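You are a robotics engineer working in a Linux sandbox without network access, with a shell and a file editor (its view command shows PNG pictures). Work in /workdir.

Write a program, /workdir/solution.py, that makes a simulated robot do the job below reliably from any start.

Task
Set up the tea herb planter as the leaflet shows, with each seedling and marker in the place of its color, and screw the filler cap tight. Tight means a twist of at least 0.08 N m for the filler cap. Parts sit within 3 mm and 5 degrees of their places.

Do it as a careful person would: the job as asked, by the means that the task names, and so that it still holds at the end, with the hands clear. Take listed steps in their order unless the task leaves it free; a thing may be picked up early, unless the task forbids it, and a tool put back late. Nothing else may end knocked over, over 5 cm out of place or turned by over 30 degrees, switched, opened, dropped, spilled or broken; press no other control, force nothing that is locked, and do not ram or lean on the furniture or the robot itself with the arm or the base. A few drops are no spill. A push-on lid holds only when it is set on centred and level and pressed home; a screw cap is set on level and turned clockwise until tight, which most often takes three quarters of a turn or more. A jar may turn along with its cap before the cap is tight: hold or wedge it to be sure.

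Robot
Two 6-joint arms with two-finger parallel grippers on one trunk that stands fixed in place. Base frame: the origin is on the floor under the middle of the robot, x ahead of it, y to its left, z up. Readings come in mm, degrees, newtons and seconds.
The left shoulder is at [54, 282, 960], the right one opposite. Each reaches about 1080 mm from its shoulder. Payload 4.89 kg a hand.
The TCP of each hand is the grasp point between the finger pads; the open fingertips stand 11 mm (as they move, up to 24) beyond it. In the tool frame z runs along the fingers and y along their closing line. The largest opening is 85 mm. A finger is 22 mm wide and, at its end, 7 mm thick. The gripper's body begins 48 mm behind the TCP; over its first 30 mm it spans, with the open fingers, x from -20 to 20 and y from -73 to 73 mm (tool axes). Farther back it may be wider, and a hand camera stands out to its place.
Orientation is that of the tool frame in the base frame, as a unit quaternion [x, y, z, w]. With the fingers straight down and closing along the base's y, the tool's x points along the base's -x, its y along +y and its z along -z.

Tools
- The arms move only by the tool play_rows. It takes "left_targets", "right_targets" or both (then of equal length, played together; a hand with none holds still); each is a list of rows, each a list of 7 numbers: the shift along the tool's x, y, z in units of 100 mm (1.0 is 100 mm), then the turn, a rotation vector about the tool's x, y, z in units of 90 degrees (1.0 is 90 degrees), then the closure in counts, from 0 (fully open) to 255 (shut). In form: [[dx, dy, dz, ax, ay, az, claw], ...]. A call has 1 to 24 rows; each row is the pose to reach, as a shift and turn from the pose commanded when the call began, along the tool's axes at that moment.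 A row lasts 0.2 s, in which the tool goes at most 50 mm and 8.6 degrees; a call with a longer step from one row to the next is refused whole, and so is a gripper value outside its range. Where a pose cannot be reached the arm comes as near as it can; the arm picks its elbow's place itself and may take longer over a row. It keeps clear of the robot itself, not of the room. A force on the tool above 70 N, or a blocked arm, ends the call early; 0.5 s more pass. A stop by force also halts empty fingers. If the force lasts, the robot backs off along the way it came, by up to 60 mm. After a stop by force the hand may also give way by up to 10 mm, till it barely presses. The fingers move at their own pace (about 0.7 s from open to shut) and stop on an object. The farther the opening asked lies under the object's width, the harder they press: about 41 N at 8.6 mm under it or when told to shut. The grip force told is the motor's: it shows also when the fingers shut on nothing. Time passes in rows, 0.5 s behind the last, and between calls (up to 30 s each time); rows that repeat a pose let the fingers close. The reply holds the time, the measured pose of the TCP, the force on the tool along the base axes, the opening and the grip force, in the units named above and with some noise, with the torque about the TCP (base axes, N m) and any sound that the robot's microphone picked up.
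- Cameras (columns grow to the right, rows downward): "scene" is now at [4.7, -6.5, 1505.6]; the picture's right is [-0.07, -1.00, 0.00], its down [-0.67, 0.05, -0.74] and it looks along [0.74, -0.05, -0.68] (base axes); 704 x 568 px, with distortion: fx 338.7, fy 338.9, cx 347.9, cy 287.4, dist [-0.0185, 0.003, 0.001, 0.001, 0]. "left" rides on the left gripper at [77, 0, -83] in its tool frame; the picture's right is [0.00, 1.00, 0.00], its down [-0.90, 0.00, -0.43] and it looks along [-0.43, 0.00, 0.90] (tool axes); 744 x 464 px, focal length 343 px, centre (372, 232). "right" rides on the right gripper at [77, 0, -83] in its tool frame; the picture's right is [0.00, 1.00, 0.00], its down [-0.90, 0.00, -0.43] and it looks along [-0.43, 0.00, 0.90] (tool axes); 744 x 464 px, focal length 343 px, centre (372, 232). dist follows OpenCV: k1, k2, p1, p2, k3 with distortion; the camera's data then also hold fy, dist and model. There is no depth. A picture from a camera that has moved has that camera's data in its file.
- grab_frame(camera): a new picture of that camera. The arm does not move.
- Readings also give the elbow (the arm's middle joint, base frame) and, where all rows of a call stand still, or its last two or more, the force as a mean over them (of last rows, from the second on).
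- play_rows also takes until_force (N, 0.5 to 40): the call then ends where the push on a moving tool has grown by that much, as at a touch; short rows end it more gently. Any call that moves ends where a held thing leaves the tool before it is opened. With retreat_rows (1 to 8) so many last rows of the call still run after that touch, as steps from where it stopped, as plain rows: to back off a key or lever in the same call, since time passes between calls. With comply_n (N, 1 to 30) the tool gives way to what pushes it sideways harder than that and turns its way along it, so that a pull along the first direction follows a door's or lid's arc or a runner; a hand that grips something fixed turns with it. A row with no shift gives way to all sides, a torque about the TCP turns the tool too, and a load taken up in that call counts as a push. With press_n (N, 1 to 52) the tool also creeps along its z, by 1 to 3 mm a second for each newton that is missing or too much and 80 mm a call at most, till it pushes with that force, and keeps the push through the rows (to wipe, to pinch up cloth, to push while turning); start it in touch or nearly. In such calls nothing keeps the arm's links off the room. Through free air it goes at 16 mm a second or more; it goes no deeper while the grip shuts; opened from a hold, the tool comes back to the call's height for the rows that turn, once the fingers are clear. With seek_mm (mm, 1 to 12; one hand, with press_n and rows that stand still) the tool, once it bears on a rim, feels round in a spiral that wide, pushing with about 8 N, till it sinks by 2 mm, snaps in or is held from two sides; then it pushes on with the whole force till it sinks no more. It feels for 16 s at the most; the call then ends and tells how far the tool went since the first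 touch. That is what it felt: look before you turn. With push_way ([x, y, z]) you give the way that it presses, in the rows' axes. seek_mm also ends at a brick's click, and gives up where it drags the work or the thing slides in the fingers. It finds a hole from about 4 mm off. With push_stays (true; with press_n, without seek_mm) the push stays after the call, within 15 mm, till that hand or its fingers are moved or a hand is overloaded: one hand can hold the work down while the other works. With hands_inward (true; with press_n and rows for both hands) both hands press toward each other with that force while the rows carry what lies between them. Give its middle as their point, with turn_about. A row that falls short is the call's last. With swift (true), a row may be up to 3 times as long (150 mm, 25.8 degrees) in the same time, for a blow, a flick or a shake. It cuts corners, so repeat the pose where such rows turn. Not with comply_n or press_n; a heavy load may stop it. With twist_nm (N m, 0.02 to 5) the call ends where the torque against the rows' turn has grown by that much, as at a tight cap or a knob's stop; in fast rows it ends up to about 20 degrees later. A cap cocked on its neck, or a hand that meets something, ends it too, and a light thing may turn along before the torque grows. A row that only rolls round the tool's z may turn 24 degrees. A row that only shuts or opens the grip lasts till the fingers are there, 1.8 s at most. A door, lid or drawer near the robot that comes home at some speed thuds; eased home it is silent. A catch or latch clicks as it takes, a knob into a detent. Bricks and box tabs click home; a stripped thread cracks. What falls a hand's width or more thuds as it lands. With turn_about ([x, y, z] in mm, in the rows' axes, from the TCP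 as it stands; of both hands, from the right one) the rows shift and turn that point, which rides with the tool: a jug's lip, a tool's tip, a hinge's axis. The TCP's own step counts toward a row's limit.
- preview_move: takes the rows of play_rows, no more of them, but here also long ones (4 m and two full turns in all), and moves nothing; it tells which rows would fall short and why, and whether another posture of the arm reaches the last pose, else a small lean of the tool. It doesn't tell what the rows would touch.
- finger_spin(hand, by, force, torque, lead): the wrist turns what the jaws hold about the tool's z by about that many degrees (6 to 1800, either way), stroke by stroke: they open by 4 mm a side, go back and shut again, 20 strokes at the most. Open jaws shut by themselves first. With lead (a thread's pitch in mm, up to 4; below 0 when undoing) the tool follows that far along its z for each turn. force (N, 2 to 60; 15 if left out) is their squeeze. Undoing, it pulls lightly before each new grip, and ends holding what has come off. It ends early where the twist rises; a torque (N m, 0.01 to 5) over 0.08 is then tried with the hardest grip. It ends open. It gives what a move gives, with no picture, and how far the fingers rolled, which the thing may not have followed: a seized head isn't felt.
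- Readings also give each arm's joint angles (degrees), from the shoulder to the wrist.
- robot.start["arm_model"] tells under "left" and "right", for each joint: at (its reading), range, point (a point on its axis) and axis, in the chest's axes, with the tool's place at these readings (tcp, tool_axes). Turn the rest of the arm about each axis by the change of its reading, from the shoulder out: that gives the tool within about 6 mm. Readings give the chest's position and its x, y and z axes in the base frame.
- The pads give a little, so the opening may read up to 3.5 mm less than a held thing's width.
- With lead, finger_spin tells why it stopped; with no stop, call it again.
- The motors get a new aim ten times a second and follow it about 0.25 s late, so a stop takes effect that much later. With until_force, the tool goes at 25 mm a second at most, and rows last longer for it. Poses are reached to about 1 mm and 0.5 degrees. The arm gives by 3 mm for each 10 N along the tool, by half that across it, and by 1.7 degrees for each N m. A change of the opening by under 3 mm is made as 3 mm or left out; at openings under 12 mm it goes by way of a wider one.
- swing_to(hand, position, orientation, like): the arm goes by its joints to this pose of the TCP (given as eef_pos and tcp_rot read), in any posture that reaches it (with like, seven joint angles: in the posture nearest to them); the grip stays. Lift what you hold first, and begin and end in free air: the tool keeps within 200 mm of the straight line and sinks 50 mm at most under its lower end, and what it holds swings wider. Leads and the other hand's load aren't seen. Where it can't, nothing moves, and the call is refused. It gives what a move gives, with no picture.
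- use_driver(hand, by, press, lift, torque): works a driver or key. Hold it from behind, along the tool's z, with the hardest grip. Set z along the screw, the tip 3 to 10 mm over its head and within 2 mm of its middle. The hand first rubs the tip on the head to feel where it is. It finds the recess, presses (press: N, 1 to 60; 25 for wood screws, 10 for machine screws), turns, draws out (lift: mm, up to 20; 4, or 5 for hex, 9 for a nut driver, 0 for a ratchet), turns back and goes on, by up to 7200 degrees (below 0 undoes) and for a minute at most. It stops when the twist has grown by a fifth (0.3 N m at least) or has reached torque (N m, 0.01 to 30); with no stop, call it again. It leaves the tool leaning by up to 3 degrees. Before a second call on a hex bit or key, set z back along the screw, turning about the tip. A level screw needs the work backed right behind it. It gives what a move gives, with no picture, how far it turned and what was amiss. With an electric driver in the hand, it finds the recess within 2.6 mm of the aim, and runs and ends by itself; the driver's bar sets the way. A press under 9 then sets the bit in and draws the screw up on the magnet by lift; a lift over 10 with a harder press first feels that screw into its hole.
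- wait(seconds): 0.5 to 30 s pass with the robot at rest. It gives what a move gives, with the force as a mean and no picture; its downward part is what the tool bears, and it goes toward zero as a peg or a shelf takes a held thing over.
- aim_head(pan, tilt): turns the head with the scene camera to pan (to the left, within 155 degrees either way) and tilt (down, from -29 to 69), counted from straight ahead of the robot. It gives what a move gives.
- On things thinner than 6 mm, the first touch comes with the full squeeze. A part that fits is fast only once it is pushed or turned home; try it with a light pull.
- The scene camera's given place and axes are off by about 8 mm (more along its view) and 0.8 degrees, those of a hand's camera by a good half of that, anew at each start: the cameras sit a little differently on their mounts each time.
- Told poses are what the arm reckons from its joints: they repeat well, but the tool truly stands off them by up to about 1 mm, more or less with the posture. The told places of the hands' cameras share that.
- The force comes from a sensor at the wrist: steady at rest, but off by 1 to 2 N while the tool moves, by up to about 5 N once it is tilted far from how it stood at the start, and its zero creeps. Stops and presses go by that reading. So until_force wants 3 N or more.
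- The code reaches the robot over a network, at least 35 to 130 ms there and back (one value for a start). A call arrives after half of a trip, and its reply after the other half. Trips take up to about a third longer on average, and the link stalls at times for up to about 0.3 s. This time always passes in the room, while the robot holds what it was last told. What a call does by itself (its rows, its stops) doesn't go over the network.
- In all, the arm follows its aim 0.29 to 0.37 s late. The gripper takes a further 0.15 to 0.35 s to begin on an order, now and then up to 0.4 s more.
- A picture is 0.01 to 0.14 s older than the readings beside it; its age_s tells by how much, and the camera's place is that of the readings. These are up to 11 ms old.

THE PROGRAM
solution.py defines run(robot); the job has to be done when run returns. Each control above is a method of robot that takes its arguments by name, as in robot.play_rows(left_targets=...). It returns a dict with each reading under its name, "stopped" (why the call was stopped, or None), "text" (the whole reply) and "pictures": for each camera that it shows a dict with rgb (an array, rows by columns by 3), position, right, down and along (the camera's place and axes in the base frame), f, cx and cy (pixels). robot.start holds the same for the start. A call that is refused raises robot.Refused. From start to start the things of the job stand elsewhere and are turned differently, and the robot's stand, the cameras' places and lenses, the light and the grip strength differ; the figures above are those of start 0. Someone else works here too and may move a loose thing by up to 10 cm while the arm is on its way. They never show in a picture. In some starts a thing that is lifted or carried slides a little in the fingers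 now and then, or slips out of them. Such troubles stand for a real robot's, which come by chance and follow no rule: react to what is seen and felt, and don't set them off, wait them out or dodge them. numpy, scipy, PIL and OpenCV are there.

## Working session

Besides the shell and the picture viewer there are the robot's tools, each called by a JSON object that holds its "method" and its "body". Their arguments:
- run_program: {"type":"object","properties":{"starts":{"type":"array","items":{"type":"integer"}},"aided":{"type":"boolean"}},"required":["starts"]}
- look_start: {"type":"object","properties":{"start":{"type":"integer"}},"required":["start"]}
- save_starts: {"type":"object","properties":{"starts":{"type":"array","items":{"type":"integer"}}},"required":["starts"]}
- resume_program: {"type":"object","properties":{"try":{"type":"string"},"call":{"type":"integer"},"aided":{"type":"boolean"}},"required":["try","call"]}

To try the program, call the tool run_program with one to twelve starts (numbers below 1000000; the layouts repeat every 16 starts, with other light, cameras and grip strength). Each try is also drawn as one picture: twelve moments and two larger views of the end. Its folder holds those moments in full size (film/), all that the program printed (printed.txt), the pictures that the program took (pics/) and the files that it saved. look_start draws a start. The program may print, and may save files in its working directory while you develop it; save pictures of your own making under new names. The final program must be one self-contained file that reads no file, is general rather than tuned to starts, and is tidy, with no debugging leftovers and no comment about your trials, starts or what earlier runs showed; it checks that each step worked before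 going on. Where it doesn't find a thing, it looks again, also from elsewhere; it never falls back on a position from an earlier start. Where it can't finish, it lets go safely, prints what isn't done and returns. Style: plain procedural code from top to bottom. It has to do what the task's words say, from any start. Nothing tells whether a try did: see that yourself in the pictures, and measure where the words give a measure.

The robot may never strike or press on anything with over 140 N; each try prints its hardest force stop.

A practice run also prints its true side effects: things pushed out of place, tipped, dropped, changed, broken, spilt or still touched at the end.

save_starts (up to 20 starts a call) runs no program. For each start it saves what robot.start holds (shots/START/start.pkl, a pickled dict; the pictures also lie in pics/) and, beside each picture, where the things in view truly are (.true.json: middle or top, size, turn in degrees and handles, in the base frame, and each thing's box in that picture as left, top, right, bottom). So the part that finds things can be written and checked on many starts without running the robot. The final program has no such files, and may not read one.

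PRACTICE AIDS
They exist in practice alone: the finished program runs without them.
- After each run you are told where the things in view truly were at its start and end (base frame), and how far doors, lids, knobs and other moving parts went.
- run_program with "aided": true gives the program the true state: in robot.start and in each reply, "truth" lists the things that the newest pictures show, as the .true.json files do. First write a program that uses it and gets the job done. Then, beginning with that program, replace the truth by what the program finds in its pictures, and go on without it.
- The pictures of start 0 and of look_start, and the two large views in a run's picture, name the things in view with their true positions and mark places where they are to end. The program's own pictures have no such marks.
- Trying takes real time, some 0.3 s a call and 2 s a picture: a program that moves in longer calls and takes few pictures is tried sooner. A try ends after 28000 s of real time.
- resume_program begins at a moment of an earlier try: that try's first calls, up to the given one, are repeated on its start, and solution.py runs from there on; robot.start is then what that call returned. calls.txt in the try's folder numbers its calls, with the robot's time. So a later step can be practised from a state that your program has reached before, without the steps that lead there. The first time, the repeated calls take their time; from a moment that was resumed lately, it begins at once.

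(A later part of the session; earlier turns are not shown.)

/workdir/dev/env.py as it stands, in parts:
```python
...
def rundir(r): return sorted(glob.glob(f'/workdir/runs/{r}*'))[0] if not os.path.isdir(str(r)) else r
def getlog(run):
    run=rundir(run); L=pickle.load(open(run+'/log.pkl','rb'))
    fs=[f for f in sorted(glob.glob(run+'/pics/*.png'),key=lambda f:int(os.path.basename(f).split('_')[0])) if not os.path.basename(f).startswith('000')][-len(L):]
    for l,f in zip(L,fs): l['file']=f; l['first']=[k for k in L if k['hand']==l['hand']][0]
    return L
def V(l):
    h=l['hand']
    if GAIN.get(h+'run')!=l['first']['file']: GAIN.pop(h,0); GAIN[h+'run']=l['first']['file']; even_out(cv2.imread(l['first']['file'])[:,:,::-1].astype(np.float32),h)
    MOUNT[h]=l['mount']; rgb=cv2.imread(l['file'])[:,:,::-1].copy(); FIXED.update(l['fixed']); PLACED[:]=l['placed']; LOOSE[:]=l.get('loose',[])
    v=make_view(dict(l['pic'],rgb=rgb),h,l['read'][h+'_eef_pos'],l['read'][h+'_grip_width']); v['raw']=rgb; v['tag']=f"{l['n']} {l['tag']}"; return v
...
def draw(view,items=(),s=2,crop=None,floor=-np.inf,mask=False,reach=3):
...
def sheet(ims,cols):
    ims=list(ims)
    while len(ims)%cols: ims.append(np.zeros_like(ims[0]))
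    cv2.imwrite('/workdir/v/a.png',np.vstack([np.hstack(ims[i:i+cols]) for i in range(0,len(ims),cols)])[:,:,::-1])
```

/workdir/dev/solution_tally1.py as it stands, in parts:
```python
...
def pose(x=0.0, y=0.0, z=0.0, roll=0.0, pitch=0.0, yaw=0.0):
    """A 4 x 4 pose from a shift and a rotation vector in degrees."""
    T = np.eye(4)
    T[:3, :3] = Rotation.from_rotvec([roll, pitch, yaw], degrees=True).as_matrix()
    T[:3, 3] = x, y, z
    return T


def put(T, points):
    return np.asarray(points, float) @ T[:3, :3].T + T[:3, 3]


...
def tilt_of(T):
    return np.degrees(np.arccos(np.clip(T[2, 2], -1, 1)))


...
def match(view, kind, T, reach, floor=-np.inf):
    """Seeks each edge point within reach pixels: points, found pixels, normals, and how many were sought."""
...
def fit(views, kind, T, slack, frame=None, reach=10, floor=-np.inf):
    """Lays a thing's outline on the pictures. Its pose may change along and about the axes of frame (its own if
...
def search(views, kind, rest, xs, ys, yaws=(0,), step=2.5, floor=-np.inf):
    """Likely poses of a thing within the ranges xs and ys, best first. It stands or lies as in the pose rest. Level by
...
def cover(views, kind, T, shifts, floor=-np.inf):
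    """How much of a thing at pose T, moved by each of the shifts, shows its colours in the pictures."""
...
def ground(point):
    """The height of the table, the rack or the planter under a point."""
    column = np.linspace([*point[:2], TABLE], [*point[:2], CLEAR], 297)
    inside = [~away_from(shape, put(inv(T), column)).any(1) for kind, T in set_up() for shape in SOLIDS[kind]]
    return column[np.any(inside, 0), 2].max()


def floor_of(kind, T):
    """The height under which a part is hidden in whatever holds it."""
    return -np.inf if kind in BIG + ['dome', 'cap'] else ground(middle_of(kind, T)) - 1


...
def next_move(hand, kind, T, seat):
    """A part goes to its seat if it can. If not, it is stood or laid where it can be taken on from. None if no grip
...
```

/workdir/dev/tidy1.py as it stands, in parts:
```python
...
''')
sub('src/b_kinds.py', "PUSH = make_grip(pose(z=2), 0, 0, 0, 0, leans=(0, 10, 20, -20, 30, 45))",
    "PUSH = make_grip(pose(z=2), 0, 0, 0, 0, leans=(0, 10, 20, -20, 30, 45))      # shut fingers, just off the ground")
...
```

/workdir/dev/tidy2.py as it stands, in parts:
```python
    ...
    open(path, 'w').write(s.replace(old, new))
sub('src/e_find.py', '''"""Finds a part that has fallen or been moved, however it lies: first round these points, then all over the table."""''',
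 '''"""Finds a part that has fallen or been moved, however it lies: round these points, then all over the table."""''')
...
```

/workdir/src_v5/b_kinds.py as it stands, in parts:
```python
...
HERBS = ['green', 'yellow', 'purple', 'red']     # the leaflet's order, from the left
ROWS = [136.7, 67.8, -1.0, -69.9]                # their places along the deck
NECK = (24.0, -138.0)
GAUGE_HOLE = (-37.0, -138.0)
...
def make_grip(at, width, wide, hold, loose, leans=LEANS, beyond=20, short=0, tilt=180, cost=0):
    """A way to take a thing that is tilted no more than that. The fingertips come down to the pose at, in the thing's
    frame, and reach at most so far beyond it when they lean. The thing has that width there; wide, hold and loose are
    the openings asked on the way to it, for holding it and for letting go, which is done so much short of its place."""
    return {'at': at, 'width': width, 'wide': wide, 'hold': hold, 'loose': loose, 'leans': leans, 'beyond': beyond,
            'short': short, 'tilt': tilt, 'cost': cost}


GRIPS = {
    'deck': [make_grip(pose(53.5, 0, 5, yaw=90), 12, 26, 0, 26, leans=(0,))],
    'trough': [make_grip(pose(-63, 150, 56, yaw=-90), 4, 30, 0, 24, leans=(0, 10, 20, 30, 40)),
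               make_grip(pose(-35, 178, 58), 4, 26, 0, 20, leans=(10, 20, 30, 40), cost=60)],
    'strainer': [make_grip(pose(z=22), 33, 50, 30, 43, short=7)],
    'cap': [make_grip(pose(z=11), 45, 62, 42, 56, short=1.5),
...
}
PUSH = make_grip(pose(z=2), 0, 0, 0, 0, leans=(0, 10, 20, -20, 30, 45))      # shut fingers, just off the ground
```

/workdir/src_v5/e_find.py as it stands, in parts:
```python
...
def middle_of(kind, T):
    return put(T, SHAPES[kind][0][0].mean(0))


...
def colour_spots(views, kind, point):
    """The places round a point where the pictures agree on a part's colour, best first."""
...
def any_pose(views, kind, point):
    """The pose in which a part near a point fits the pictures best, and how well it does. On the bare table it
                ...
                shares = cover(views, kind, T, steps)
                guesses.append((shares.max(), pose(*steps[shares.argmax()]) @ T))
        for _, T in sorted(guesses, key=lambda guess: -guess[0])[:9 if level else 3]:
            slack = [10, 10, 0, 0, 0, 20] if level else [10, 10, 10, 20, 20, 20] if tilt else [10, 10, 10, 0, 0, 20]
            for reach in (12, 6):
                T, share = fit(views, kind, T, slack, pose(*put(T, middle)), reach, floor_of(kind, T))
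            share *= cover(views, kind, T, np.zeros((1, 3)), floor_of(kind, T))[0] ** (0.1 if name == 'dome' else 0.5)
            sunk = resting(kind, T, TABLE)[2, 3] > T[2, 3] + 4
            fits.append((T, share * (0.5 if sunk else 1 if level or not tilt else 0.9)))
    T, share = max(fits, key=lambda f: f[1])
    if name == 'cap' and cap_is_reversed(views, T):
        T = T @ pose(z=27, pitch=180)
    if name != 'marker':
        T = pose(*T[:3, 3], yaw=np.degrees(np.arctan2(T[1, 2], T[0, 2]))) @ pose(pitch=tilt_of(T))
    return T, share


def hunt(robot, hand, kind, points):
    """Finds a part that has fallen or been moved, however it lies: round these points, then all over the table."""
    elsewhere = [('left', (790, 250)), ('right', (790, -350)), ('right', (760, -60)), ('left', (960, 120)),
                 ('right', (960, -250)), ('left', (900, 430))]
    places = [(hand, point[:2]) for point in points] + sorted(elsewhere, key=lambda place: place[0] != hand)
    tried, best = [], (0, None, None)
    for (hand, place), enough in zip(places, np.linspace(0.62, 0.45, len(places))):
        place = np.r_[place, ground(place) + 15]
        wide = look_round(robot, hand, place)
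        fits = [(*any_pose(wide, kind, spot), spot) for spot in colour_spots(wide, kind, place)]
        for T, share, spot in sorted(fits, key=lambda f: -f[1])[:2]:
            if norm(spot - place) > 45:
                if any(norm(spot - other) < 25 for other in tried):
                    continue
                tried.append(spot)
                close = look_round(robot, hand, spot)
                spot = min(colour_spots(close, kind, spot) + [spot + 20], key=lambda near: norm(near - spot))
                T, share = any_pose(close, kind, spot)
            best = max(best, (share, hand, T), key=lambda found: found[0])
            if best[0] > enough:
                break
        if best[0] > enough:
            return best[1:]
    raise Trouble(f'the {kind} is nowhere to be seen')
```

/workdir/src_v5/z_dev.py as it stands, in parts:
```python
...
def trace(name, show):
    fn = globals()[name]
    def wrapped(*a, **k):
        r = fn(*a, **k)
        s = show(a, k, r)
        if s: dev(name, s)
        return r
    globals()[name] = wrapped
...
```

View /workdir/v/a.png

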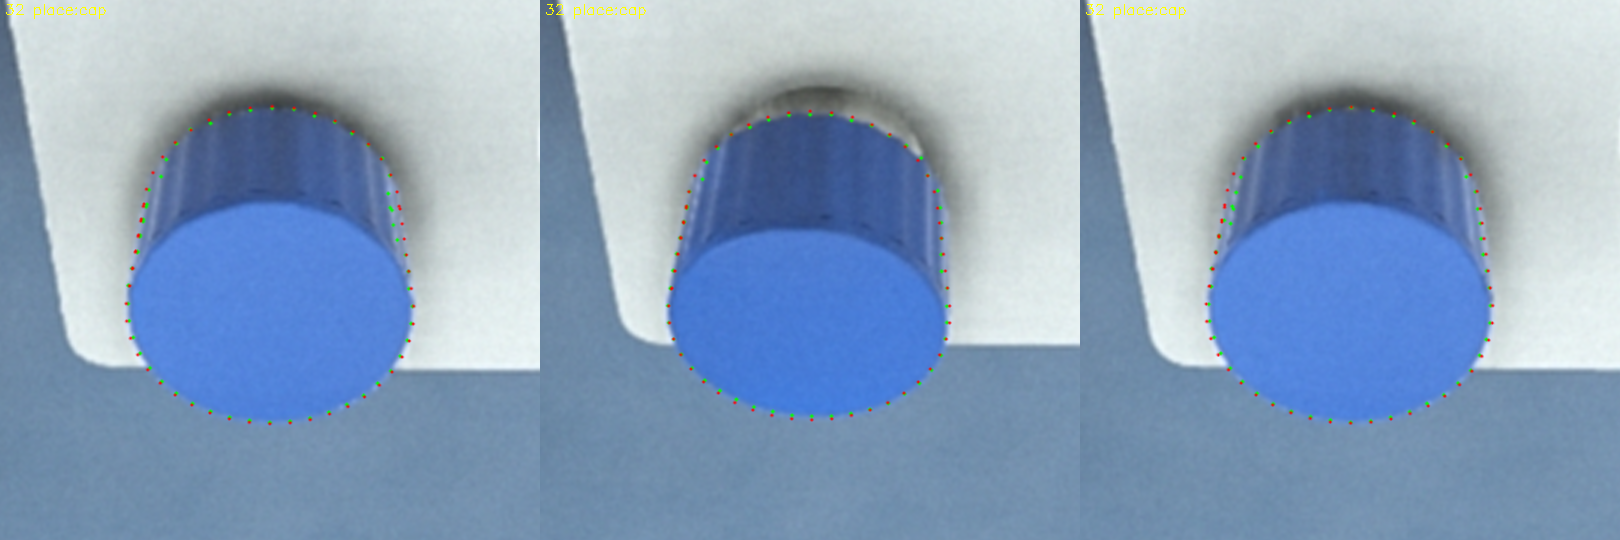

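```bash
cd /workdir; python3 - <<'EOF'
import glob,re,numpy as np,collections
D=collections.defaultdict(list); K=collections.defaultdict(list)
for f in glob.glob('runs/045_*/trace.txt')+glob.glob('runs/036_*/trace.txt'):
    for l in open(f):
        m=re.search(r'refit (sits|take) (.*) share (\S+) moved \[(.*)\]',l)
        if m: (D if m[1]=='sits' else K)[m[2]].append([float(m[3])]+[float(x) for x in m[4].split()[:2]])
np.set_printoptions(precision=2,suppress=True)
for name,T in (('sits',D),('take',K)):
  print(name)
  for k,v in T.items():
    v=np.array(v); print(' ',k,len(v),'share min',v[:,0].min(),'mean',v[:,1:].mean(0),'sd',v[:,1:].std(0),'max',np.linalg.norm(v[:,1:],axis=1).max().round(2))
EOF
head -c 700 shots/100/pics/000_scene.true.json 2>/dev/null || ls shots/100 shots/100/pics; grep -B12 -A14 "NOTE fell" runs/045_start226/trace.txt | cut -c1-190
```

```text
sits
  strainer 20 share min 0.9 mean [0.34 0.14] sd [0.49 0.67] max 1.5
  cap 20 share min 0.81 mean [-0.78  0.12] sd [0.33 0.45] max 1.87
  pot 80 share min 0.87 mean [ 0.27 -0.03] sd [0.43 0.4 ] max 1.43
  green seedling 20 share min 0.87 mean [ 0.17 -0.11] sd [0.46 0.51] max 1.21
  yellow seedling 20 share min 0.93 mean [ 0.13 -0.19] sd [0.59 0.59] max 1.3
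  purple seedling 20 share min 0.87 mean [0.29 0.09] sd [0.55 0.42] max 1.4
  red seedling 20 share min 0.72 mean [ 0.39 -0.11] sd [0.55 0.54] max 1.61
  dome 80 share min 0.42 mean [ 0.12 -0.14] sd [0.73 0.76] max 2.66
  green marker 20 share min 0.84 mean [-0.09 -0.12] sd [0.41 0.36] max 1.08
  yellow marker 20 share min 0.84 mean [ 0.24 -0.01] sd [0.4  0.39] max 1.39
  purple marker 20 share min 0.88 mean [-0.06 -0.1 ] sd [0.44 0.38] max 1.08
  red marker 20 share min 0.7 mean [-0.08  0.2 ] sd [0.3  0.71] max 1.6
  gauge 20 share min 0.97 mean [ 0.69 -0.02] sd [0.55 0.38] max 1.3
take
  deck 20 share min 0.97 mean [-0.01 -0.15] sd [0.34 0.44] max 1.04
  trough 20 share min 0.83 mean [-0.25 -0.35] sd [0.99 0.75] max 2.56
  strainer 21 share min 0.74 mean [0.05 0.02] sd [0.38 0.33] max 1.14
  cap 21 share min 0.0 mean [-0.22  0.1 ] sd [0.39 0.37] max 1.3
  pot 84 share min 0.62 mean [-0.03 -0.02] sd [0.38 0.32] max 1.44
  green seedling 20 share min 0.72 mean [-0.06  0.3 ] sd [0.26 0.22] max 0.89
  yellow seedling 20 share min 0.74 mean [-0.63  0.03] sd [0.3  0.18] max 1.14
  purple seedling 20 share min 0.77 mean [0.01 0.16] sd [0.36 0.22] max 1.0
  red seedling 20 share min 0.7 mean [-0.54  0.28] sd [0.36 0.31] max 1.62
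  dome 81 share min 0.0 mean [-1.03  0.05] sd [0.57 0.49] max 2.6
  green marker 20 share min 0.94 mean [-0.08 -0.12] sd [0.29 0.24] max 0.72
  yellow marker 20 share min 0.91 mean [0.65 0.05] sd [1.29 0.31] max 5.72
  purple marker 20 share min 0.96 mean [0.04 0.53] sd [0.34 0.49] max 1.55
  red marker 20 share min 0.88 mean [-0.58 -0.28] sd [0.44 0.59] max 1.65
  gauge 21 share min 0.84 mean [ 0.05 -0.44] sd [0.25 0.32] max 1.36
{"time_s": 0.0, "things": [{"name": "planter trough", "centre": [964.0, -69.0, 776.0], "size": [360.0, 130.0, 72.0], "yaw": -101.0, "tilt": 0, "foot_top_z": [740.0, 812.0], "box": [296, 227, 413, 279]}, {"name": "planter deck", "centre": [751.0, -72.0, 758.0], "size": [360.0, 130.0, 36.0], "yaw": -85.0, "tilt": 0, "foot_top_z": [740.0, 776.0], "box": [297, 283, 428, 328]}, {"name": "filler strainer", "centre": [799.0, 328.0, 760.0], "size": [33.0, 33.0, 40.0], "yaw": -92.0, "tilt": 0, "foot_top_z": [740.0, 780.0], "box": [217, 287, 228, 302]}, {"name": "net pot", "centre": [701.0, 175.0, 766.0], "size": [54.0, 54.0, 53.0], "yaw": -85.0, "tilt": 0, "foot_top_z": [740.0, 793.0], "box": [261, 3 393.2 refit sits pot share 1.00 moved [ 0.3 -0.4  0. ]
 397.8 look 45 left survey w 85.0 gf 0.0
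 399.7 look 46 left survey w 85.0 gf 0.1
 399.7 survey potp811,273 potp723,313 domd1034,156 domd956,296 domd882,237 domd905,160
 399.7 next_move pot at [811 273 740   0   0] left w39 [0. 0.] -> [789  14 780   0 103] [39. -0.]
 401.7 set_fingers left 58 -> 58.1 gf 0.0
 404.8 look 47 left take:pot w 58.1 gf 0.1
 404.8 refit take pot share 1.00 moved [-0.2  0.1  0. ]
 411.5 play left ['until_force'] z 807.2 of 806.9 F [0.5, 0.5, 0.4] 
 413.7 set_fingers left 36 -> 38.6 gf 9.8
 413.7 take pot [  0.1   0.4  66.6  -0.2 179.8  -0.7]
 415.9 play left [] z 821.1 of 902.6 F [0.8, 0.6, -0.1] stopped in row 7 (left hand): the held thing left the tool; 
 415.9 NOTE fell left [802.9, 186.1, 821.1]
 417.4 set_fingers left 50 -> 50.3 gf 0.2
 422.2 look 48 left hunt:pot w 85.0 gf 0.2
 426.5 look 49 left hunt:pot w 85.0 gf 0.2
 434.7 look 50 left hunt:pot w 85.0 gf 0.1
 434.7 colour_spots ([808.9 248.1 761.2] [816.5 297.7 747.1] [860.9 260.9 744.8] [819.6 129.1 745.8])
 434.7 any_pose pot point [808.9 248.1 761.2] -> [809 248 740   0   0] 0.92
 434.7 any_pose pot point [816.5 297.7 747.1] -> [812 256 740   0   0] 0.14
 434.7 any_pose pot point [860.9 260.9 744.8] -> [798 239 793 144  34] 0.36
 434.7 any_pose pot point [819.6 129.1 745.8] -> [812 103 779 125  83] 0.05
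 446.9 look 51 left hunt:pot w 85.0 gf 0.0
 451.2 look 52 left hunt:pot w 85.0 gf 0.0
 459.4 look 53 left hunt:pot w 85.0 gf 0.0
 459.4 colour_spots ([808.7 246.2 766.5] [822.7 282.6 745.3] [805.7 132.1 748.4] [750.2 138.1 747.3])
 459.4 any_pose pot point [808.7 246.2 766.5] -> [809 248 741   0   0] 0.89
```

```bash
cd /workdir; for d in runs/043_*; do echo == $d; grep -E "NOTE|next_move" $d/trace.txt | sed -n '/marker/,$p' | cut -c1-150 | head -60; done; cat dev/t23.py
```

```text
== runs/043_start32
1979.7 next_move green marker at [ 779 -386  745    0    0] right w42 [-4.8  0. ] -> [719  63 798   0  92] [1.5 0. ]
2003.5 NOTE DROP green marker [ 741 -129  886]
2103.4 NOTE found green marker [ 744 -117  822   51  -90]
2103.4 next_move green marker at [ 744 -117  822   51  -90] none
2103.4 NOTE TROUBLE there is no way to take the green marker where it is
2141.4 next_move yellow marker at [ 890 -396  745    0    0] right w42 [-4.8  0. ] -> [720  -6 798   0  92] [1.5 0. ]
2161.4 NOTE DROP yellow marker [ 833 -266  868]
2210.9 NOTE found yellow marker [ 865 -275  742   90   -1]
2210.9 next_move yellow marker at [ 865 -275  742   90   -1] none
2210.9 NOTE push right [-90.   0.] [-40.  11.]
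2297.8 NOTE found yellow marker [ 838 -273  742   90    0]
2297.8 next_move yellow marker at [ 838 -273  742   90    0] none
2297.8 NOTE push right [165.   0.] [-41.   0.]
2352.7 NOTE found yellow marker [ 805 -256  746   94  -24]
2352.7 next_move yellow marker at [ 805 -256  746   94  -24] none
2352.7 NOTE TROUBLE there is no way to take the yellow marker where it is
2377.3 next_move purple marker at [ 723 -382  745    0    0] right w42 [-4.8  0. ] -> [722 -75 798   0  92] [1.5 0. ]
2398.2 NOTE DROP purple marker [ 721 -353  868]
2415.6 NOTE found purple marker [ 750 -352  770   93  -80]
2415.6 next_move purple marker at [ 750 -352  770   93  -80] right w42 [-80.1 -17.8] -> [722 -75 798   0  92] [ 1.5 75. ]
2438.8 NOTE fell right [758.9, -393.7, 791.5]
2443.8 NOTE not taken purple marker
2461.0 NOTE found purple marker [ 749 -352  765   84  -83]
2461.0 next_move purple marker at [ 749 -352  765   84  -83] right w42 [-83.1  -8.9] -> [722 -75 798   0  92] [ 1.5 75. ]
2490.8 NOTE not taken purple marker
2508.1 NOTE found purple marker [ 749 -352  769   90  -84]
2508.1 next_move purple marker at [ 749 -352  769   90  -84] right w42 [-84.1 -15.5] -> [722 -75 798   0  92] [ 1.5 75. ]
2534.7 NOTE fell right [754.5, -392.1, 792.6]
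2539.4 NOTE not taken purple marker
2556.6 NOTE found purple marker [ 747 -350  769   91  -89]
2556.6 next_move purple marker at [ 747 -350  769   91  -89] right w42 [-88.8 -16.1] -> [722 -75 798   0  92] [ 1.5 75. ]
2583.4 NOTE fell right [747.8, -391.8, 791.6]
2588.1 NOTE not taken purple marker
2606.0 NOTE found purple marker [ 743 -350  769   91  -93]
2606.0 next_move purple marker at [ 743 -350  769   91  -93] right w42 [-93.4 -16.1] -> [722 -75 798   0  92] [ 1.5 75. ]
2635.5 NOTE fell right [741.9, -390.3, 892.5]
2655.2 NOTE found purple marker [ 747 -356  770   93 -110]
2655.2 next_move purple marker at [ 747 -356  770   93 -110] right w42 [-110.  -18.] -> [722 -75 798   0  92] [ 1.5 75. ]
2682.6 NOTE fell right [733.5, -395.7, 792.3]
2687.3 NOTE not taken purple marker
2705.3 NOTE found purple marker [ 746 -353  769   92 -117]
2705.3 next_move purple marker at [ 746 -353  769   92 -117] right w42 [-117.1  -17. ] -> [722 -75 798   0  92] [ 1.5 75. ]
2732.1 NOTE fell right [727.3, -390.5, 791.9]
2736.8 NOTE not taken purple marker
2754.7 NOTE found purple marker [ 746 -351  769   92 -124]
2754.7 next_move purple marker at [ 746 -351  769   92 -124] right w42 [-123.7  -16.9] -> [722 -75 798   0  92] [ 1.5 75. ]
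2785.6 NOTE fell right [716.3, -305.1, 902.6]
2805.6 NOTE found purple marker [ 699 -298  769   91  -67]
2805.6 next_move purple marker at [ 699 -298  769   91  -67] right w42 [-66.9 -16.3] -> [722 -75 798   0  92] [ 1.5 75. ]
2905.3 NOTE stuck
2950.4 NOTE found purple marker [ 699 -299  768   90  -66]
2950.4 NOTE TROUBLE the purple marker does not get into its place
2967.7 next_move red marker at [ 835 -391  745    0    0] right w5 [85.1  0. ] -> [ 724 -144  798    0   92] [91.5 -0. ]
2990.2 NOTE DROP red marker [ 799 -307  868]
3009.5 NOTE found red marker [ 800 -253  742   68 -120]
3009.5 next_move red marker at [ 800 -253  742   68 -120] none
3009.5 NOTE TROUBLE there is no way to take the red marker where it is
3027.4 next_move gauge at [ 831 -444  745    0    0] right w14 [-4.9  0. ] -> [ 733 -212  759    0   92] [1.5 0. ]
3048.9 NOTE DROP gauge [ 732 -225  868]
3497.2 NOTE TROUBLE the gauge is nowhere to be seen
== runs/043_start35
1605.4 next_move green marker at [ 824 -427  745    0    0] right w42 [17.7  0. ] -> [745  77 799   0 -43] [-2.9 -0. ]
1631.0 NOTE DROP green marker [746  45 886]
1648.1 NOTE found green marker [748  57 821   0   0]
1648.1 next_move green marker at [748  57 821   0   0] right w42 [-2.  0.] -> [745  77 799   0 -43] [-2.9 -0. ]
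1700.3 next_move yellow marker at [ 930 -393  745    0    0] right w42 [17.7  0. ] -> [742   6 798   0 108] [-3.  0.]
1719.2 NOTE DROP yellow marker [ 905 -347  778]
1738.6 NOTE found yellow marker [ 904 -337  745    0    0]
1738.6 next_move yellow marker at [ 904 -337  745    0    0] right w42 [14.3  0. ] -> [742   6 798   0 108] [-3.  0.]
1796.0 next_move purple marker at [ 770 -444  745    0    0] right w42 [17.7  0. ] -> [738 -62 798   0  97] [-3.1  0. ]
1815.0 NOTE DROP purple marker [ 762 -387  778]
1833.5 NOTE found purple marker [ 740 -387  769   91   25]
1833.5 next_move purple marker at [ 740 -387  769   91   25] right w42 [ 25.1 -15.7] -> [738 -62 798   0  97] [-3.1 75. ]
1855.1 NOTE fell right [776.2, -370.4, 792.2]
1859.8 NOTE not taken purple marker
1875.3 NOTE found purple marker [ 737 -385  769   90   33]
1875.3 next_move purple marker at [ 737 -385  769   90   33] right w42 [ 32.8 -15.4] -> [738 -62 798   0  97] [-3.1 75. ]
1901.7 NOTE not taken purple marker
1917.5 NOTE found purple marker [ 736 -386  769   90   29]
1917.5 next_move purple marker at [ 736 -386  769   90   29] right w42 [ 28.6 -15.1] -> [738 -62 798   0  97] [-3.1 75. ]
1940.1 NOTE not taken purple marker
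1956.0 NOTE found purple marker [ 736 -388  769   90   25]
1956.0 next_move purple marker at [ 736 -388  769   90   25] right w42 [ 24.8 -15.4] -> [738 -62 798   0  97] [-3.1 75. ]
2004.3 next_move red marker at [ 877 -409  745    0    0] right w5 [-72.3   0. ] -> [ 734 -131  798    0   97] [-93.1   0. ]
2025.1 NOTE DROP red marker [ 850 -360  778]
2046.2 NOTE found red marker [ 854 -365  764    0    0]
2046.2 next_move red marker at [ 854 -365  764    0    0] right w42 [13.7  0. ] -> [ 734 -131  798    0   97] [-3.1  0. ]
2150.5 next_move gauge at [ 894 -460  745    0    0] right w14 [2.7 0. ] -> [ 738 -199  758    0   71] [-3. -0.]
2171.8 NOTE DROP gauge [ 753 -217  835]
2631.3 NOTE TROUBLE the gauge is nowhere to be seen
== runs/043_start36
1788.3 next_move green marker at [ 783 -394  745    0    0] right w42 [-9.9  0. ] -> [710  61 798   0  86] [ 4.9 -0. ]
1812.8 NOTE DROP green marker [726 -17 883]
1860.5 NOTE found green marker [711 -22 829  95 -34]
1860.5 next_move green marker at [711 -22 829  95 -34] none
1860.5 NOTE TROUBLE there is no way to take the green marker where it is
1877.4 next_move yellow marker at [ 894 -414  745    0    0] right w42 [-9.8  0. ] -> [716  -7 798   0  86] [ 4.9 -0. ]
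1896.6 NOTE DROP yellow marker [ 890 -420  867]
1914.3 NOTE found yellow marker [ 893 -414  746    0    0]
1914.3 next_move yellow marker at [ 893 -414  746    0    0] right w42 [-9.9  0. ] -> [716  -7 798   0  86] [184.9   0. ]
1963.1 NOTE does not sit yellow marker
2033.0 NOTE found yellow marker [717 -11 803  12 137]
2033.0 next_move yellow marker at [717 -11 803  12 137] right w42 [183.8   2. ] -> [715  -9 798   0  10] [ 5. 10.]
2074.9 NOTE does not sit yellow marker
2139.1 NOTE found yellow marker [716 -12 802   8 115]
2139.1 next_move yellow marker at [716 -12 802   8 115] right w42 [4.9 2.7] -> [716  -9 798   0 114] [5. 0.]
2196.0 NOTE does not sit yellow marker
2289.9 NOTE found yellow marker [713  -8 804   0   0]
2289.9 next_move yellow marker at [713  -8 804   0   0] right w42 [186.2   0. ] -> [716  -9 798   0 -97] [5. 0.]
2331.0 NOTE does not sit yellow marker
2344.7 NOTE found yellow marker [716  -6 802   0   0]
2344.7 next_move yellow marker at [716  -6 802   0   0] right w42 [5.6 0. ] -> [ 717  -10  798    0 -107] [5. 0.]
2410.5 next_move purple marker at [ 728 -385  745    0    0] right w42 [-9.8  0. ] -> [722 -77 798   0 -97] [4.9 0. ]
2433.7 NOTE DROP purple marker [ 726 -106  868]
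2450.9 NOTE found purple marker [740 -91 826  90 -99]
2450.9 next_move purple marker at [740 -91 826  90 -99] none
2450.9 NOTE TROUBLE there is no way to take the purple marker where it is
2488.2 next_move red marker at [ 839 -404  745    0    0] right w5 [80.1  0. ] -> [ 728 -146  798    0  -97] [94.9  0. ]
2513.3 NOTE DROP red marker [ 741 -174  868]
2790.6 NOTE TROUBLE the red marker is nowhere to be seen
2798.8 next_move gauge at [ 831 -457  745    0    0] right w14 [5.1 0. ] -> [ 741 -213  759    0  -97] [4.9 0. ]
2818.2 NOTE DROP gauge [ 752 -248  868]
2864.2 NOTE found gauge [ 780 -261  745   87    3]
2864.2 next_move gauge at [ 780 -261  745   87    3] right w14 [  3.1 -12.3] -> [ 741 -213  759    0  -97] [ 4.9 75. ]
2920.3 NOTE does not sit gauge
2937.9 NOTE found gauge [ 737 -210  759    0    0]
2937.9 next_move gauge at [ 737 -210  759    0    0] right w14 [15.  0.] -> [ 741 -213  759    0  -97] [4.9 0. ]
3059.1 NOTE found green marker [711 -25 822  90 -32]
3059.1 next_move green marker at [711 -25 822  90 -32] none
3059.1 NOTE TROUBLE there is no way to take the green marker where it is
3139.8 NOTE found purple marker [ 738  -89  822   90 -105]
3139.8 next_move purple marker at [ 738  -89  822   90 -105] none
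3139.8 NOTE push left [-0.  0.] [ -0. -76.]
3195.5 NOTE found purple marker [ 743 -157  822   90 -151]
3195.5 next_move purple marker at [ 743 -157  822   90 -151] none
3195.5 NOTE push left [15.  0.] [-11. -40.]
3285.2 NOTE found purple marker [ 742 -163  822   90 -156]
3285.2 next_move purple marker at [ 742 -163  822   90 -156] none
3285.2 NOTE push left [-15.   0.] [-11. -40.]
3449.8 NOTE TROUBLE the purple marker is nowhere to be seen
# t23.py run [kind]: redo the last look-round of each hunt offline and compare with the truth
exec(open('/workdir/dev/env.py').read())
NAMES={'green':'mint','yellow':'chamomile','purple':'lavender','red':'hibiscus'}
def tname(kind): return ' '.join(NAMES.get(w,w) for w in kind.split())
def P5(T): return np.r_[T[:3, 3], tilt_of(T), np.degrees(np.arctan2(T[1, 2], T[0, 2]))].round().astype(int)
H={'pot':26,'dome':23,'cap':13,'strainer':20,'seedling':39,'marker':22,'gauge':52}
ims=[]
for r in sys.argv[1].split(','):
  L=getlog(r); hs=[l for l in L if l['tag'].startswith('hunt') and sys.argv[2] in l['tag']]
  for i in range(0,len(hs),3):
    if len(sys.argv)>3 and str(hs[i]['n']) not in sys.argv[3:]: continue
    kind=hs[i]['tag'][5:]; views=[V(l) for l in hs[i:i+3]]; t0=time.time()
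    place=np.mean([put(v['tool'],[0,0,100]) for v in views],0); place[2]=780
    fits=[(*any_pose(views,kind,s),s) for s in colour_spots(views,kind,place)]
    out=[]
    for T,share,s in sorted(fits,key=lambda f:-f[1])[:int(os.environ.get("N",2))]:
        c=put(T,[0,0,H[kind.split()[-1]]]); tr=[t for l in hs[i:i+3] for t in l['truth'] if tname(kind) in t['name']]
        t=min(tr,key=lambda t:norm(t['centre']-c)) if tr else None
        out.append(f"{share:.2f} {P5(T)} d{norm(s-place):.0f}"+(f" err {norm(t['centre']-c):.0f} t{t['tilt']}" if t else ''))
    print(hs[i]['n'],kind,' | '.join(out),f'{time.time()-t0:.0f}s')
    if len(sys.argv)>3 and fits:
        T=max(fits,key=lambda f:f[1])[0]; ims+=[draw(v,[(kind,T)],2,200,floor_of(kind,T)) for v in views]
if ims: sheet(ims,3)
```

```bash
cd /workdir; cat > dev/t32.py <<'EOF'
exec(open('/workdir/dev/env.py').read())
def P5(T): return np.r_[T[:3, 3], tilt_of(T), np.degrees(np.arctan2(T[1, 2], T[0, 2]))].round(1)
ims=[]
for r,kind,t,T0 in (('043_start35','purple marker',1833.5,(740,-387,25)),('043_start32','purple marker',2508.1,(749,-352,-84)),('043_start36','purple marker',2450.9,(740,-91,-99))):
    L=getlog(r); hs=[l for l in L if l['read']['clock']<=t+.1][-3:]
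    views=[V(l) for l in hs]
    print([(x['name'],x['centre'],x['size'],x['tilt'],x['foot_top_z']) for x in (hs[0]['truth'] or []) if 'lavender marker' in x['name'] or 'rack' in x['name'] or 'tray' in x['name']])
    g=ground(np.array(T0[:2]))
    for dz in (0,1,2,3,4,5,6):
        T=pose(*T0[:2],g+2.5+dz,yaw=T0[2])@pose(pitch=90)
        for reach in (12,6): T,s=fit(views,kind,T,[10,10,0,0,0,20],pose(*put(T,[0,0,25])),reach,floor_of(kind,T))
        print(' ',g,dz,P5(T),round(s,2),cover(views,kind,T,np.zeros((1,3)),floor_of(kind,T)).round(2))
        if dz==0: ims+=[draw(v,[(kind,T)],4,110,floor_of(kind,T)) for v in views]
sheet(ims,3)
EOF
python3 dev/t32.py
```

```text
[]
  763.0 0 [ 740.1 -387.7  765.5   90.    24.9] 0.64 [0.9]
  763.0 1 [ 739.9 -387.6  766.5   90.    25. ] 0.79 [1.]
  763.0 2 [ 739.8 -387.5  767.5   90.    25.1] 0.84 [1.]
  763.0 3 [ 739.7 -387.4  768.5   90.    25.1] 0.89 [0.9]
  763.0 4 [ 739.7 -387.2  769.5   90.    25.1] 0.88 [0.9]
  763.0 5 [ 739.6 -387.   770.5   90.    24.9] 0.78 [0.9]
  763.0 6 [ 739.5 -386.8  771.5   90.    24.7] 0.65 [0.9]
[]
  763.0 0 [ 748.6 -351.8  765.5   90.   -84.1] 0.72 [0.9]
  763.0 1 [ 748.8 -351.8  766.5   90.   -84.1] 0.73 [1.]
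  763.0 2 [ 748.9 -351.7  767.5   90.   -84.2] 0.86 [1.]
  763.0 3 [ 748.9 -351.6  768.5   90.   -84.2] 0.88 [0.9]
  763.0 4 [ 749.  -351.7  769.5   90.   -84.2] 0.81 [0.9]
  763.0 5 [ 749.  -351.7  770.5   90.   -84.3] 0.71 [0.9]
  763.0 6 [ 749.1 -351.6  771.5   90.   -84.2] 0.66 [0.9]
[]
  820.0 0 [740.7 -90.9 822.5  90.  -99. ] 0.68 [0.9]
  820.0 1 [740.7 -90.9 823.5  90.  -99. ] 0.75 [0.9]
  820.0 2 [740.6 -90.9 824.5  90.  -99.1] 0.82 [0.9]
  820.0 3 [740.6 -90.8 825.5  90.  -99. ] 0.86 [0.9]
  820.0 4 [740.6 -90.8 826.5  90.  -99.1] 0.84 [0.9]
  820.0 5 [740.6 -90.8 827.5  90.  -99.1] 0.79 [0.9]
  820.0 6 [740.6 -90.7 828.5  90.  -99.3] 0.68 [0.9]
```

View /workdir/v/a.png

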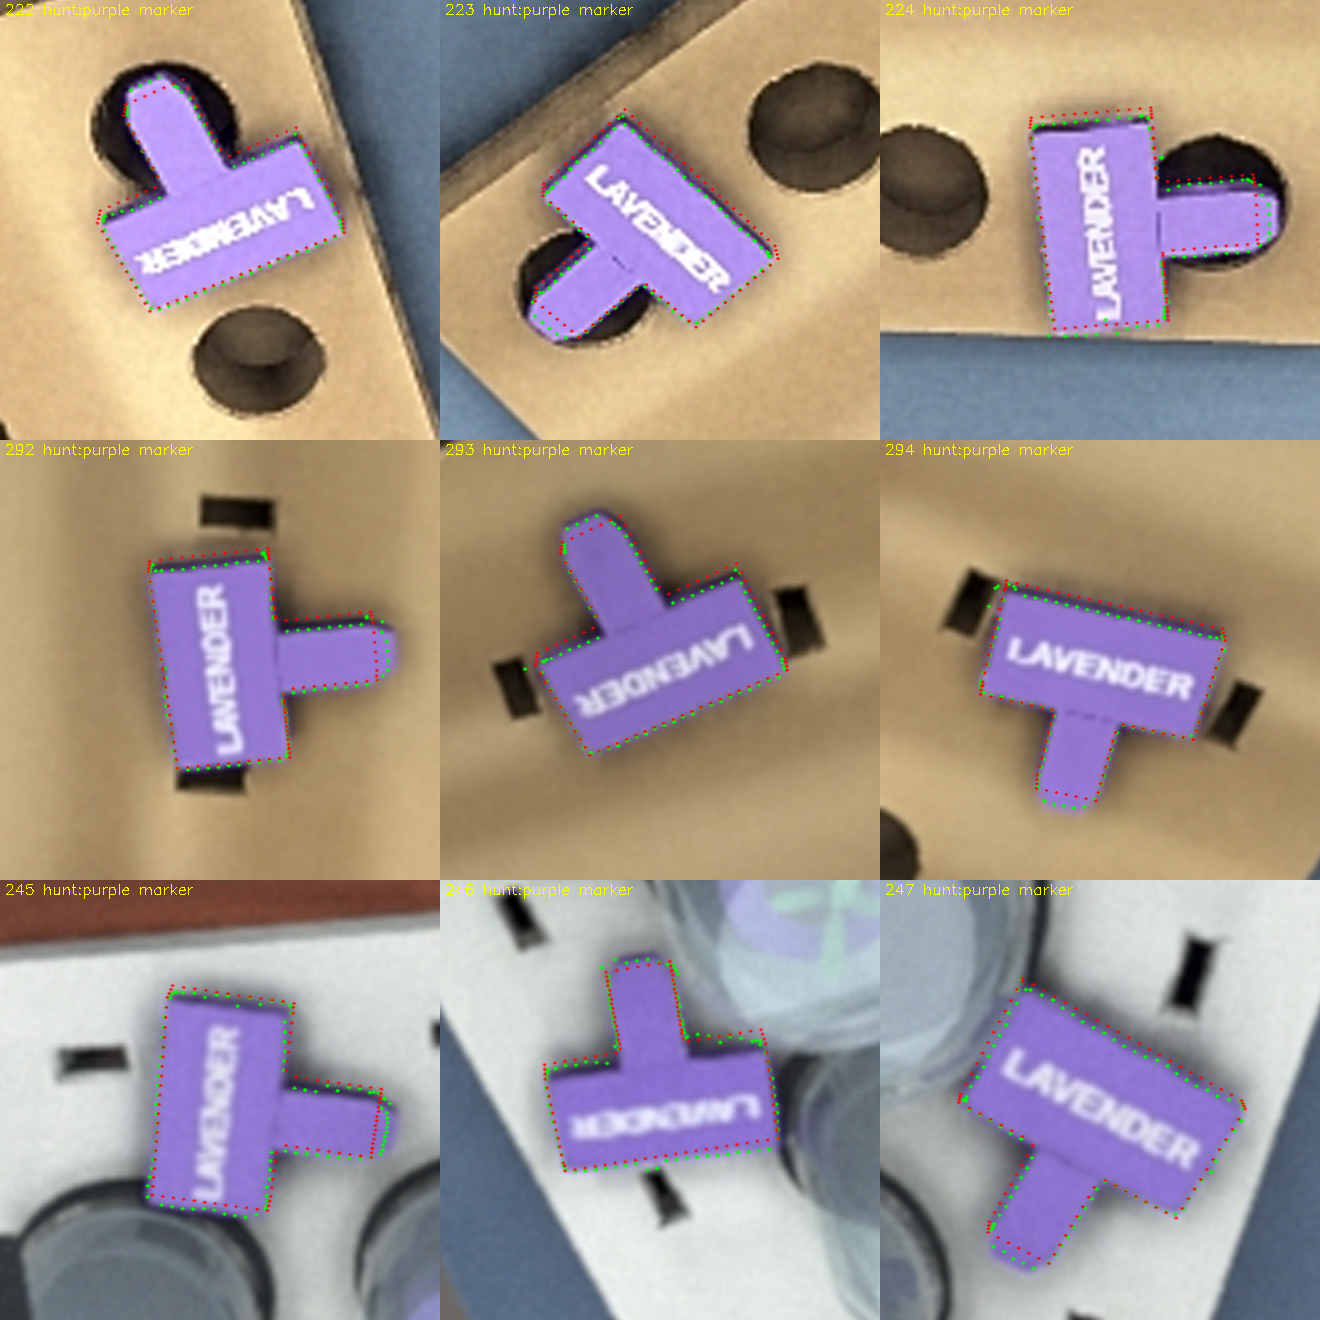

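```bash
cd /workdir; cat > dev/ed3.py <<'EOF'
def sub(path, old, new):
    s = open(path).read()
    assert s.count(old) == 1, (path, old, s.count(old))
    open(path, 'w').write(s.replace(old, new))
sub('src/e_find.py', '''            fits.append((T, share * (0.5 if sunk else 1 if level or not tilt else 0.9)))
    T, share = max(fits, key=lambda f: f[1])
''', '''            fits.append((T, share * (0.5 if sunk else 1 if level or not tilt else 0.9), level))
    fits.sort(key=lambda f: -f[1])
    T, share, _ = fits[0]
    axis = np.outer([0, 1, 2], middle)
    for U, _, level in fits:        # shaded walls make a part seem to float just over a level rest
        if level and norm(put(U, axis) - put(T, axis), axis=1).max() < 6.5:
            T = U
            break
''')
sub('src/e_find.py', '''        for T, share, spot in sorted(fits, key=lambda f: -f[1])[:2]:
            if norm(spot - place) > 45:
''', '''        for T, share, spot in sorted(fits, key=lambda f: -f[1])[:2]:
            spot = middle_of(kind, T) if share > 0.5 else spot
            if norm(spot - place) > 45:
''')
sub('src/b_kinds.py', '''PUSH = make_grip(''', '''for y, z, yaw, width in ((0, 9.5, 0, 12), (18.5, 33, 90, 22), (-18.5, 33, 90, 22)):      # by the stake or by a wing
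    GRIPS['marker'] += [make_grip(pose(0, y, z, pitch=face) @ pose(z=-1.2, yaw=yaw + back), width, width + 9, width - 4,
                                  width + 8, leans=(0,), cost=150) for face in (90, -90) for back in (0, 180)]
PUSH = make_grip(''')
EOF
python3 dev/ed3.py; cat dev/t27.py; cat > dev/t33.py <<'EOF'
exec(open('/workdir/dev/env.py').read())
import re
def P5(T): return np.r_[T[:3, 3], tilt_of(T), np.degrees(np.arctan2(T[1, 2], T[0, 2]))].round(1)
ims=[]
for r in sys.argv[1].split(','):
  L=getlog(r); last=None
  for line in open(rundir(r)+'/trace.txt'):
    m=re.match(r'\s*(\S+) NOTE found (.*) \[(.*)\]',line)
    if not m or sys.argv[2] not in m[2]: continue
    kind=m[2]; old=np.array(m[3].split(),float)
    if last is not None and norm(old[:2]-last)<15: continue
    last=old[:2]
    hs=[l for l in L if l['read']['clock']<=float(m[1])+.1][-3:]; views=[V(l) for l in hs]; t0=time.time()
    T=pose(*old[:3],yaw=old[4])@pose(pitch=old[3]); c=middle_of(kind,T)
    spots=colour_spots(views,kind,c)
    if not spots: print(r,m[1],'no spots'); continue
    T,s=any_pose(views,kind,min(spots,key=lambda p:norm(p-c)))
    herb=kind.split()[0]; seat={'marker':lambda:pose(-44,ROWS[HERBS.index(herb)],-22),'seedling':lambda:pose(8,ROWS[HERBS.index(herb)],-36),'gauge':lambda:pose(*GAUGE_HOLE,-61.5),'strainer':lambda:pose(*NECK,-16)}[kind.split()[-1]]()
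    p=next_move(hs[0]['hand'],kind,T,seat)
    print(r[-2:],m[1],kind,old,'->',P5(T),f'{s:.2f}',p and (p['hand'],p['grip']['width'],p['to_seat'],P5(p['goal'])),f'{time.time()-t0:.0f}s')
    if p is None: ims.append(draw(views[0],[(kind,T)],2,220,floor_of(kind,T)))
if ims: sheet(ims,4)
EOF
python3 dev/t33.py 043_start32,043_start35,043_start36 marker
```

```text
exec(open('/workdir/dev/env.py').read())
def P5(T): return np.r_[T[:3, 3], tilt_of(T), np.degrees(np.arctan2(T[1, 2], T[0, 2]))].round().astype(int)
SEAT={'cap':pose(*NECK,9),'gauge':pose(*GAUGE_HOLE,-61.5),'strainer':pose(*NECK,-16),'pot':pose(8,ROWS[0],-40),'dome':pose(8,ROWS[0],2.5)}
for h,y in zip(HERBS,ROWS): SEAT[h+' marker']=pose(-44,y,-22); SEAT[h+' seedling']=pose(8,y,-36)
def chain(kind,T):
    t0=time.time(); o=[str(P5(T))]; ok=False
    for _ in range(5):
        plan=next_move(home_of(kind),kind,T,SEAT[kind])
        if plan is None:
            try: hand,tool,shift=plan_push(kind,T)
            except Trouble: o.append('NOWAY'); break
            T=pose(*shift)@T; T=resting(kind,T,ground(middle_of(kind,T))); o.append(f'push {hand[0]} {shift[:2].round()}')
        else:
            o.append(f"{plan['hand'][0]}{yaw_and_lean(plan['hand'],plan['start']@plan['grasp']).round()}>{P5(plan['goal'])}{yaw_and_lean(plan['hand'],plan['goal']@plan['grasp']).round()}"); T=plan['goal']
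            if plan['to_seat']: ok=True; break
    return ok,f"{kind} {' '.join(o)} {time.time()-t0:.0f}s"
def case(run,clock,kind,p):
    L=getlog(run); l=[l for l in L if l['read']['clock']<=clock+1][-1]; V(l)
    if kind!='pot' and kind!='dome': LOOSE[:]=[x for x in LOOSE if x[0]!=kind]
    print(*chain(kind,pose(*p[:3],yaw=p[4])@pose(pitch=p[3])),flush=True)
if __name__=='__main__' and len(sys.argv)==1:
    case('033_start17',5139,'green marker',[760,-338,766,90,-47])
    case('033_start22',4026,'yellow marker',[919,-228,742.5,90,-66])
    case('033_start22',1580,'green seedling',[850,-229,751,85,-111])
    case('033_start24',426,'cap',[874,50,767,180,12])
    case('033_start24',4554,'gauge',[816,-391,770,86,160])
    case('033_start22',763,'cap',[883,-236,763,90,-30])
    case('033_start17',344,'cap',[990,121,740,0,0])
    case('033_start17',760,'yellow seedling',[698,-339,751,85,56])
    case('033_start24',1450,'red seedling',[778,-199,830,85,171])
32 2103.4 green marker [ 744. -117.  822.   51.  -90.] -> [ 775.1 -134.7  819.4   63.9 -146.9] 0.42 None 3s
32 2210.9 yellow marker [ 865. -275.  742.   90.   -1.] -> [ 864.8 -275.   742.5   90.    -0.7] 0.81 ('right', 22, False, array([761.7, 167.5, 742.5,  90. , 150. ])) 7s
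32 2297.8 yellow marker [ 838. -273.  742.   90.    0.] -> [ 838.5 -272.7  742.5   90.    -0.4] 0.86 None 3s
32 2352.7 yellow marker [ 805. -256.  746.   94.  -24.] -> [ 804.7 -256.3  746.3   94.4  -23.6] 0.83 None 3s
32 2415.6 purple marker [ 750. -352.  770.   93.  -80.] -> [ 750.4 -352.3  765.5   90.   -80.2] 0.79 ('right', 42, True, array([722.3, -74.8, 798.4,   0. ,  92. ])) 3s
32 2805.6 purple marker [ 699. -298.  769.   91.  -67.] -> [ 698.9 -298.7  765.5   90.   -66.9] 0.81 ('right', 42, True, array([722.3, -74.8, 798.4,   0. ,  92. ])) 3s
32 3009.5 red marker [ 800. -253.  742.   68. -120.] -> [ 799.6 -253.   742.3   68.  -119.5] 0.67 None 3s
32 3611.4 green marker [ 741. -115.  822.   53.  -90.] -> [ 741.1 -114.7  822.2   53.   -90.3] 0.62 None 3s
32 3703.4 yellow marker [ 805. -257.  746.   94.  -23.] -> [ 804.6 -256.6  745.9   94.   -23.1] 0.84 None 3s
32 3867.1 purple marker [ 699. -299.  768.   90.  -66.] -> [ 698.8 -299.6  765.5   90.   -66. ] 0.81 ('right', 42, True, array([722.3, -74.8, 798.4,   0. ,  92. ])) 3s
32 4070.4 purple marker [ 686. -192.  822.   90.  -21.] -> [ 685.2 -191.9  822.5   90.   -20.9] 0.76 ('right', 22, False, array([761.7, 167.5, 742.5,  90. , 150. ])) 5s
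32 4152.7 purple marker [ 690. -219.  822.   90.   -4.] -> [ 690.1 -219.1  822.5   90.    -4.5] 0.81 ('right', 42, True, array([722.3, -74.8, 798.4,   0. ,  92. ])) 3s
32 4219.7 purple marker [720. -75. 798.   0.   0.] -> [720.4 -75.4 798.1   0.    0. ] 0.77 ('right', 42, True, array([722.3, -74.8, 798.4,   0. ,  92. ])) 3s
32 4289.1 red marker [ 800. -254.  743.   68. -118.] -> [ 800.3 -253.7  742.6   68.1 -118.1] 0.72 None 3s
35 1648.1 green marker [748.  57. 821.   0.   0.] -> [748.5  57.  820.5   0.    0. ] 0.63 ('right', 42, True, array([744.8,  77. , 798.8,   0. , -42.5])) 3s
35 1738.6 yellow marker [ 904. -337.  745.    0.    0.] -> [ 903.9 -336.8  745.2    0.     0. ] 0.90 ('right', 42, True, array([741.5,   6.2, 797.6,   0. , 108.3])) 3s
35 1833.5 purple marker [ 740. -387.  769.   91.   25.] -> [ 740.1 -387.7  765.5   90.    24.9] 0.79 ('right', 42, True, array([738. , -62.5, 797.8,   0. ,  96.6])) 3s
35 2046.2 red marker [ 854. -365.  764.    0.    0.] -> [ 853.7 -365.4  764.4    0.     0. ] 0.73 ('right', 42, True, array([ 734.3, -131.3,  797.8,    0. ,   96.6])) 3s
36 1860.5 green marker [711. -22. 829.  95. -34.] -> [711.3 -20.7 822.5  90.  -33.1] 0.78 None 3s
36 1914.3 yellow marker [ 893. -414.  746.    0.    0.] -> [ 892.6 -414.   746.4    0.     0. ] 0.86 ('right', 42, True, array([715.6,  -7.4, 798.3,   0. ,  85.8])) 3s
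043_start36 2033.0 no spots
36 2450.9 purple marker [740. -91. 826.  90. -99.] -> [740.6 -90.9 822.5  90.  -98.5] 0.75 ('left', 22, False, array([761.7, 167.5, 742.5,  90. , 150. ])) 5s
36 3059.1 green marker [711. -25. 822.  90. -32.] -> [710.9 -24.8 822.5  90.  -32.4] 0.86 None 3s
36 3139.8 purple marker [ 738.  -89.  822.   90. -105.] -> [ 737.8  -89.1  822.5   90.  -104.9] 0.77 ('left', 22, False, array([761.7, 167.5, 742.5,  90. , 150. ])) 5s
36 3195.5 purple marker [ 743. -157.  822.   90. -151.] -> [ 742.9 -157.3  822.5   90.  -151.1] 0.81 None 4s
```

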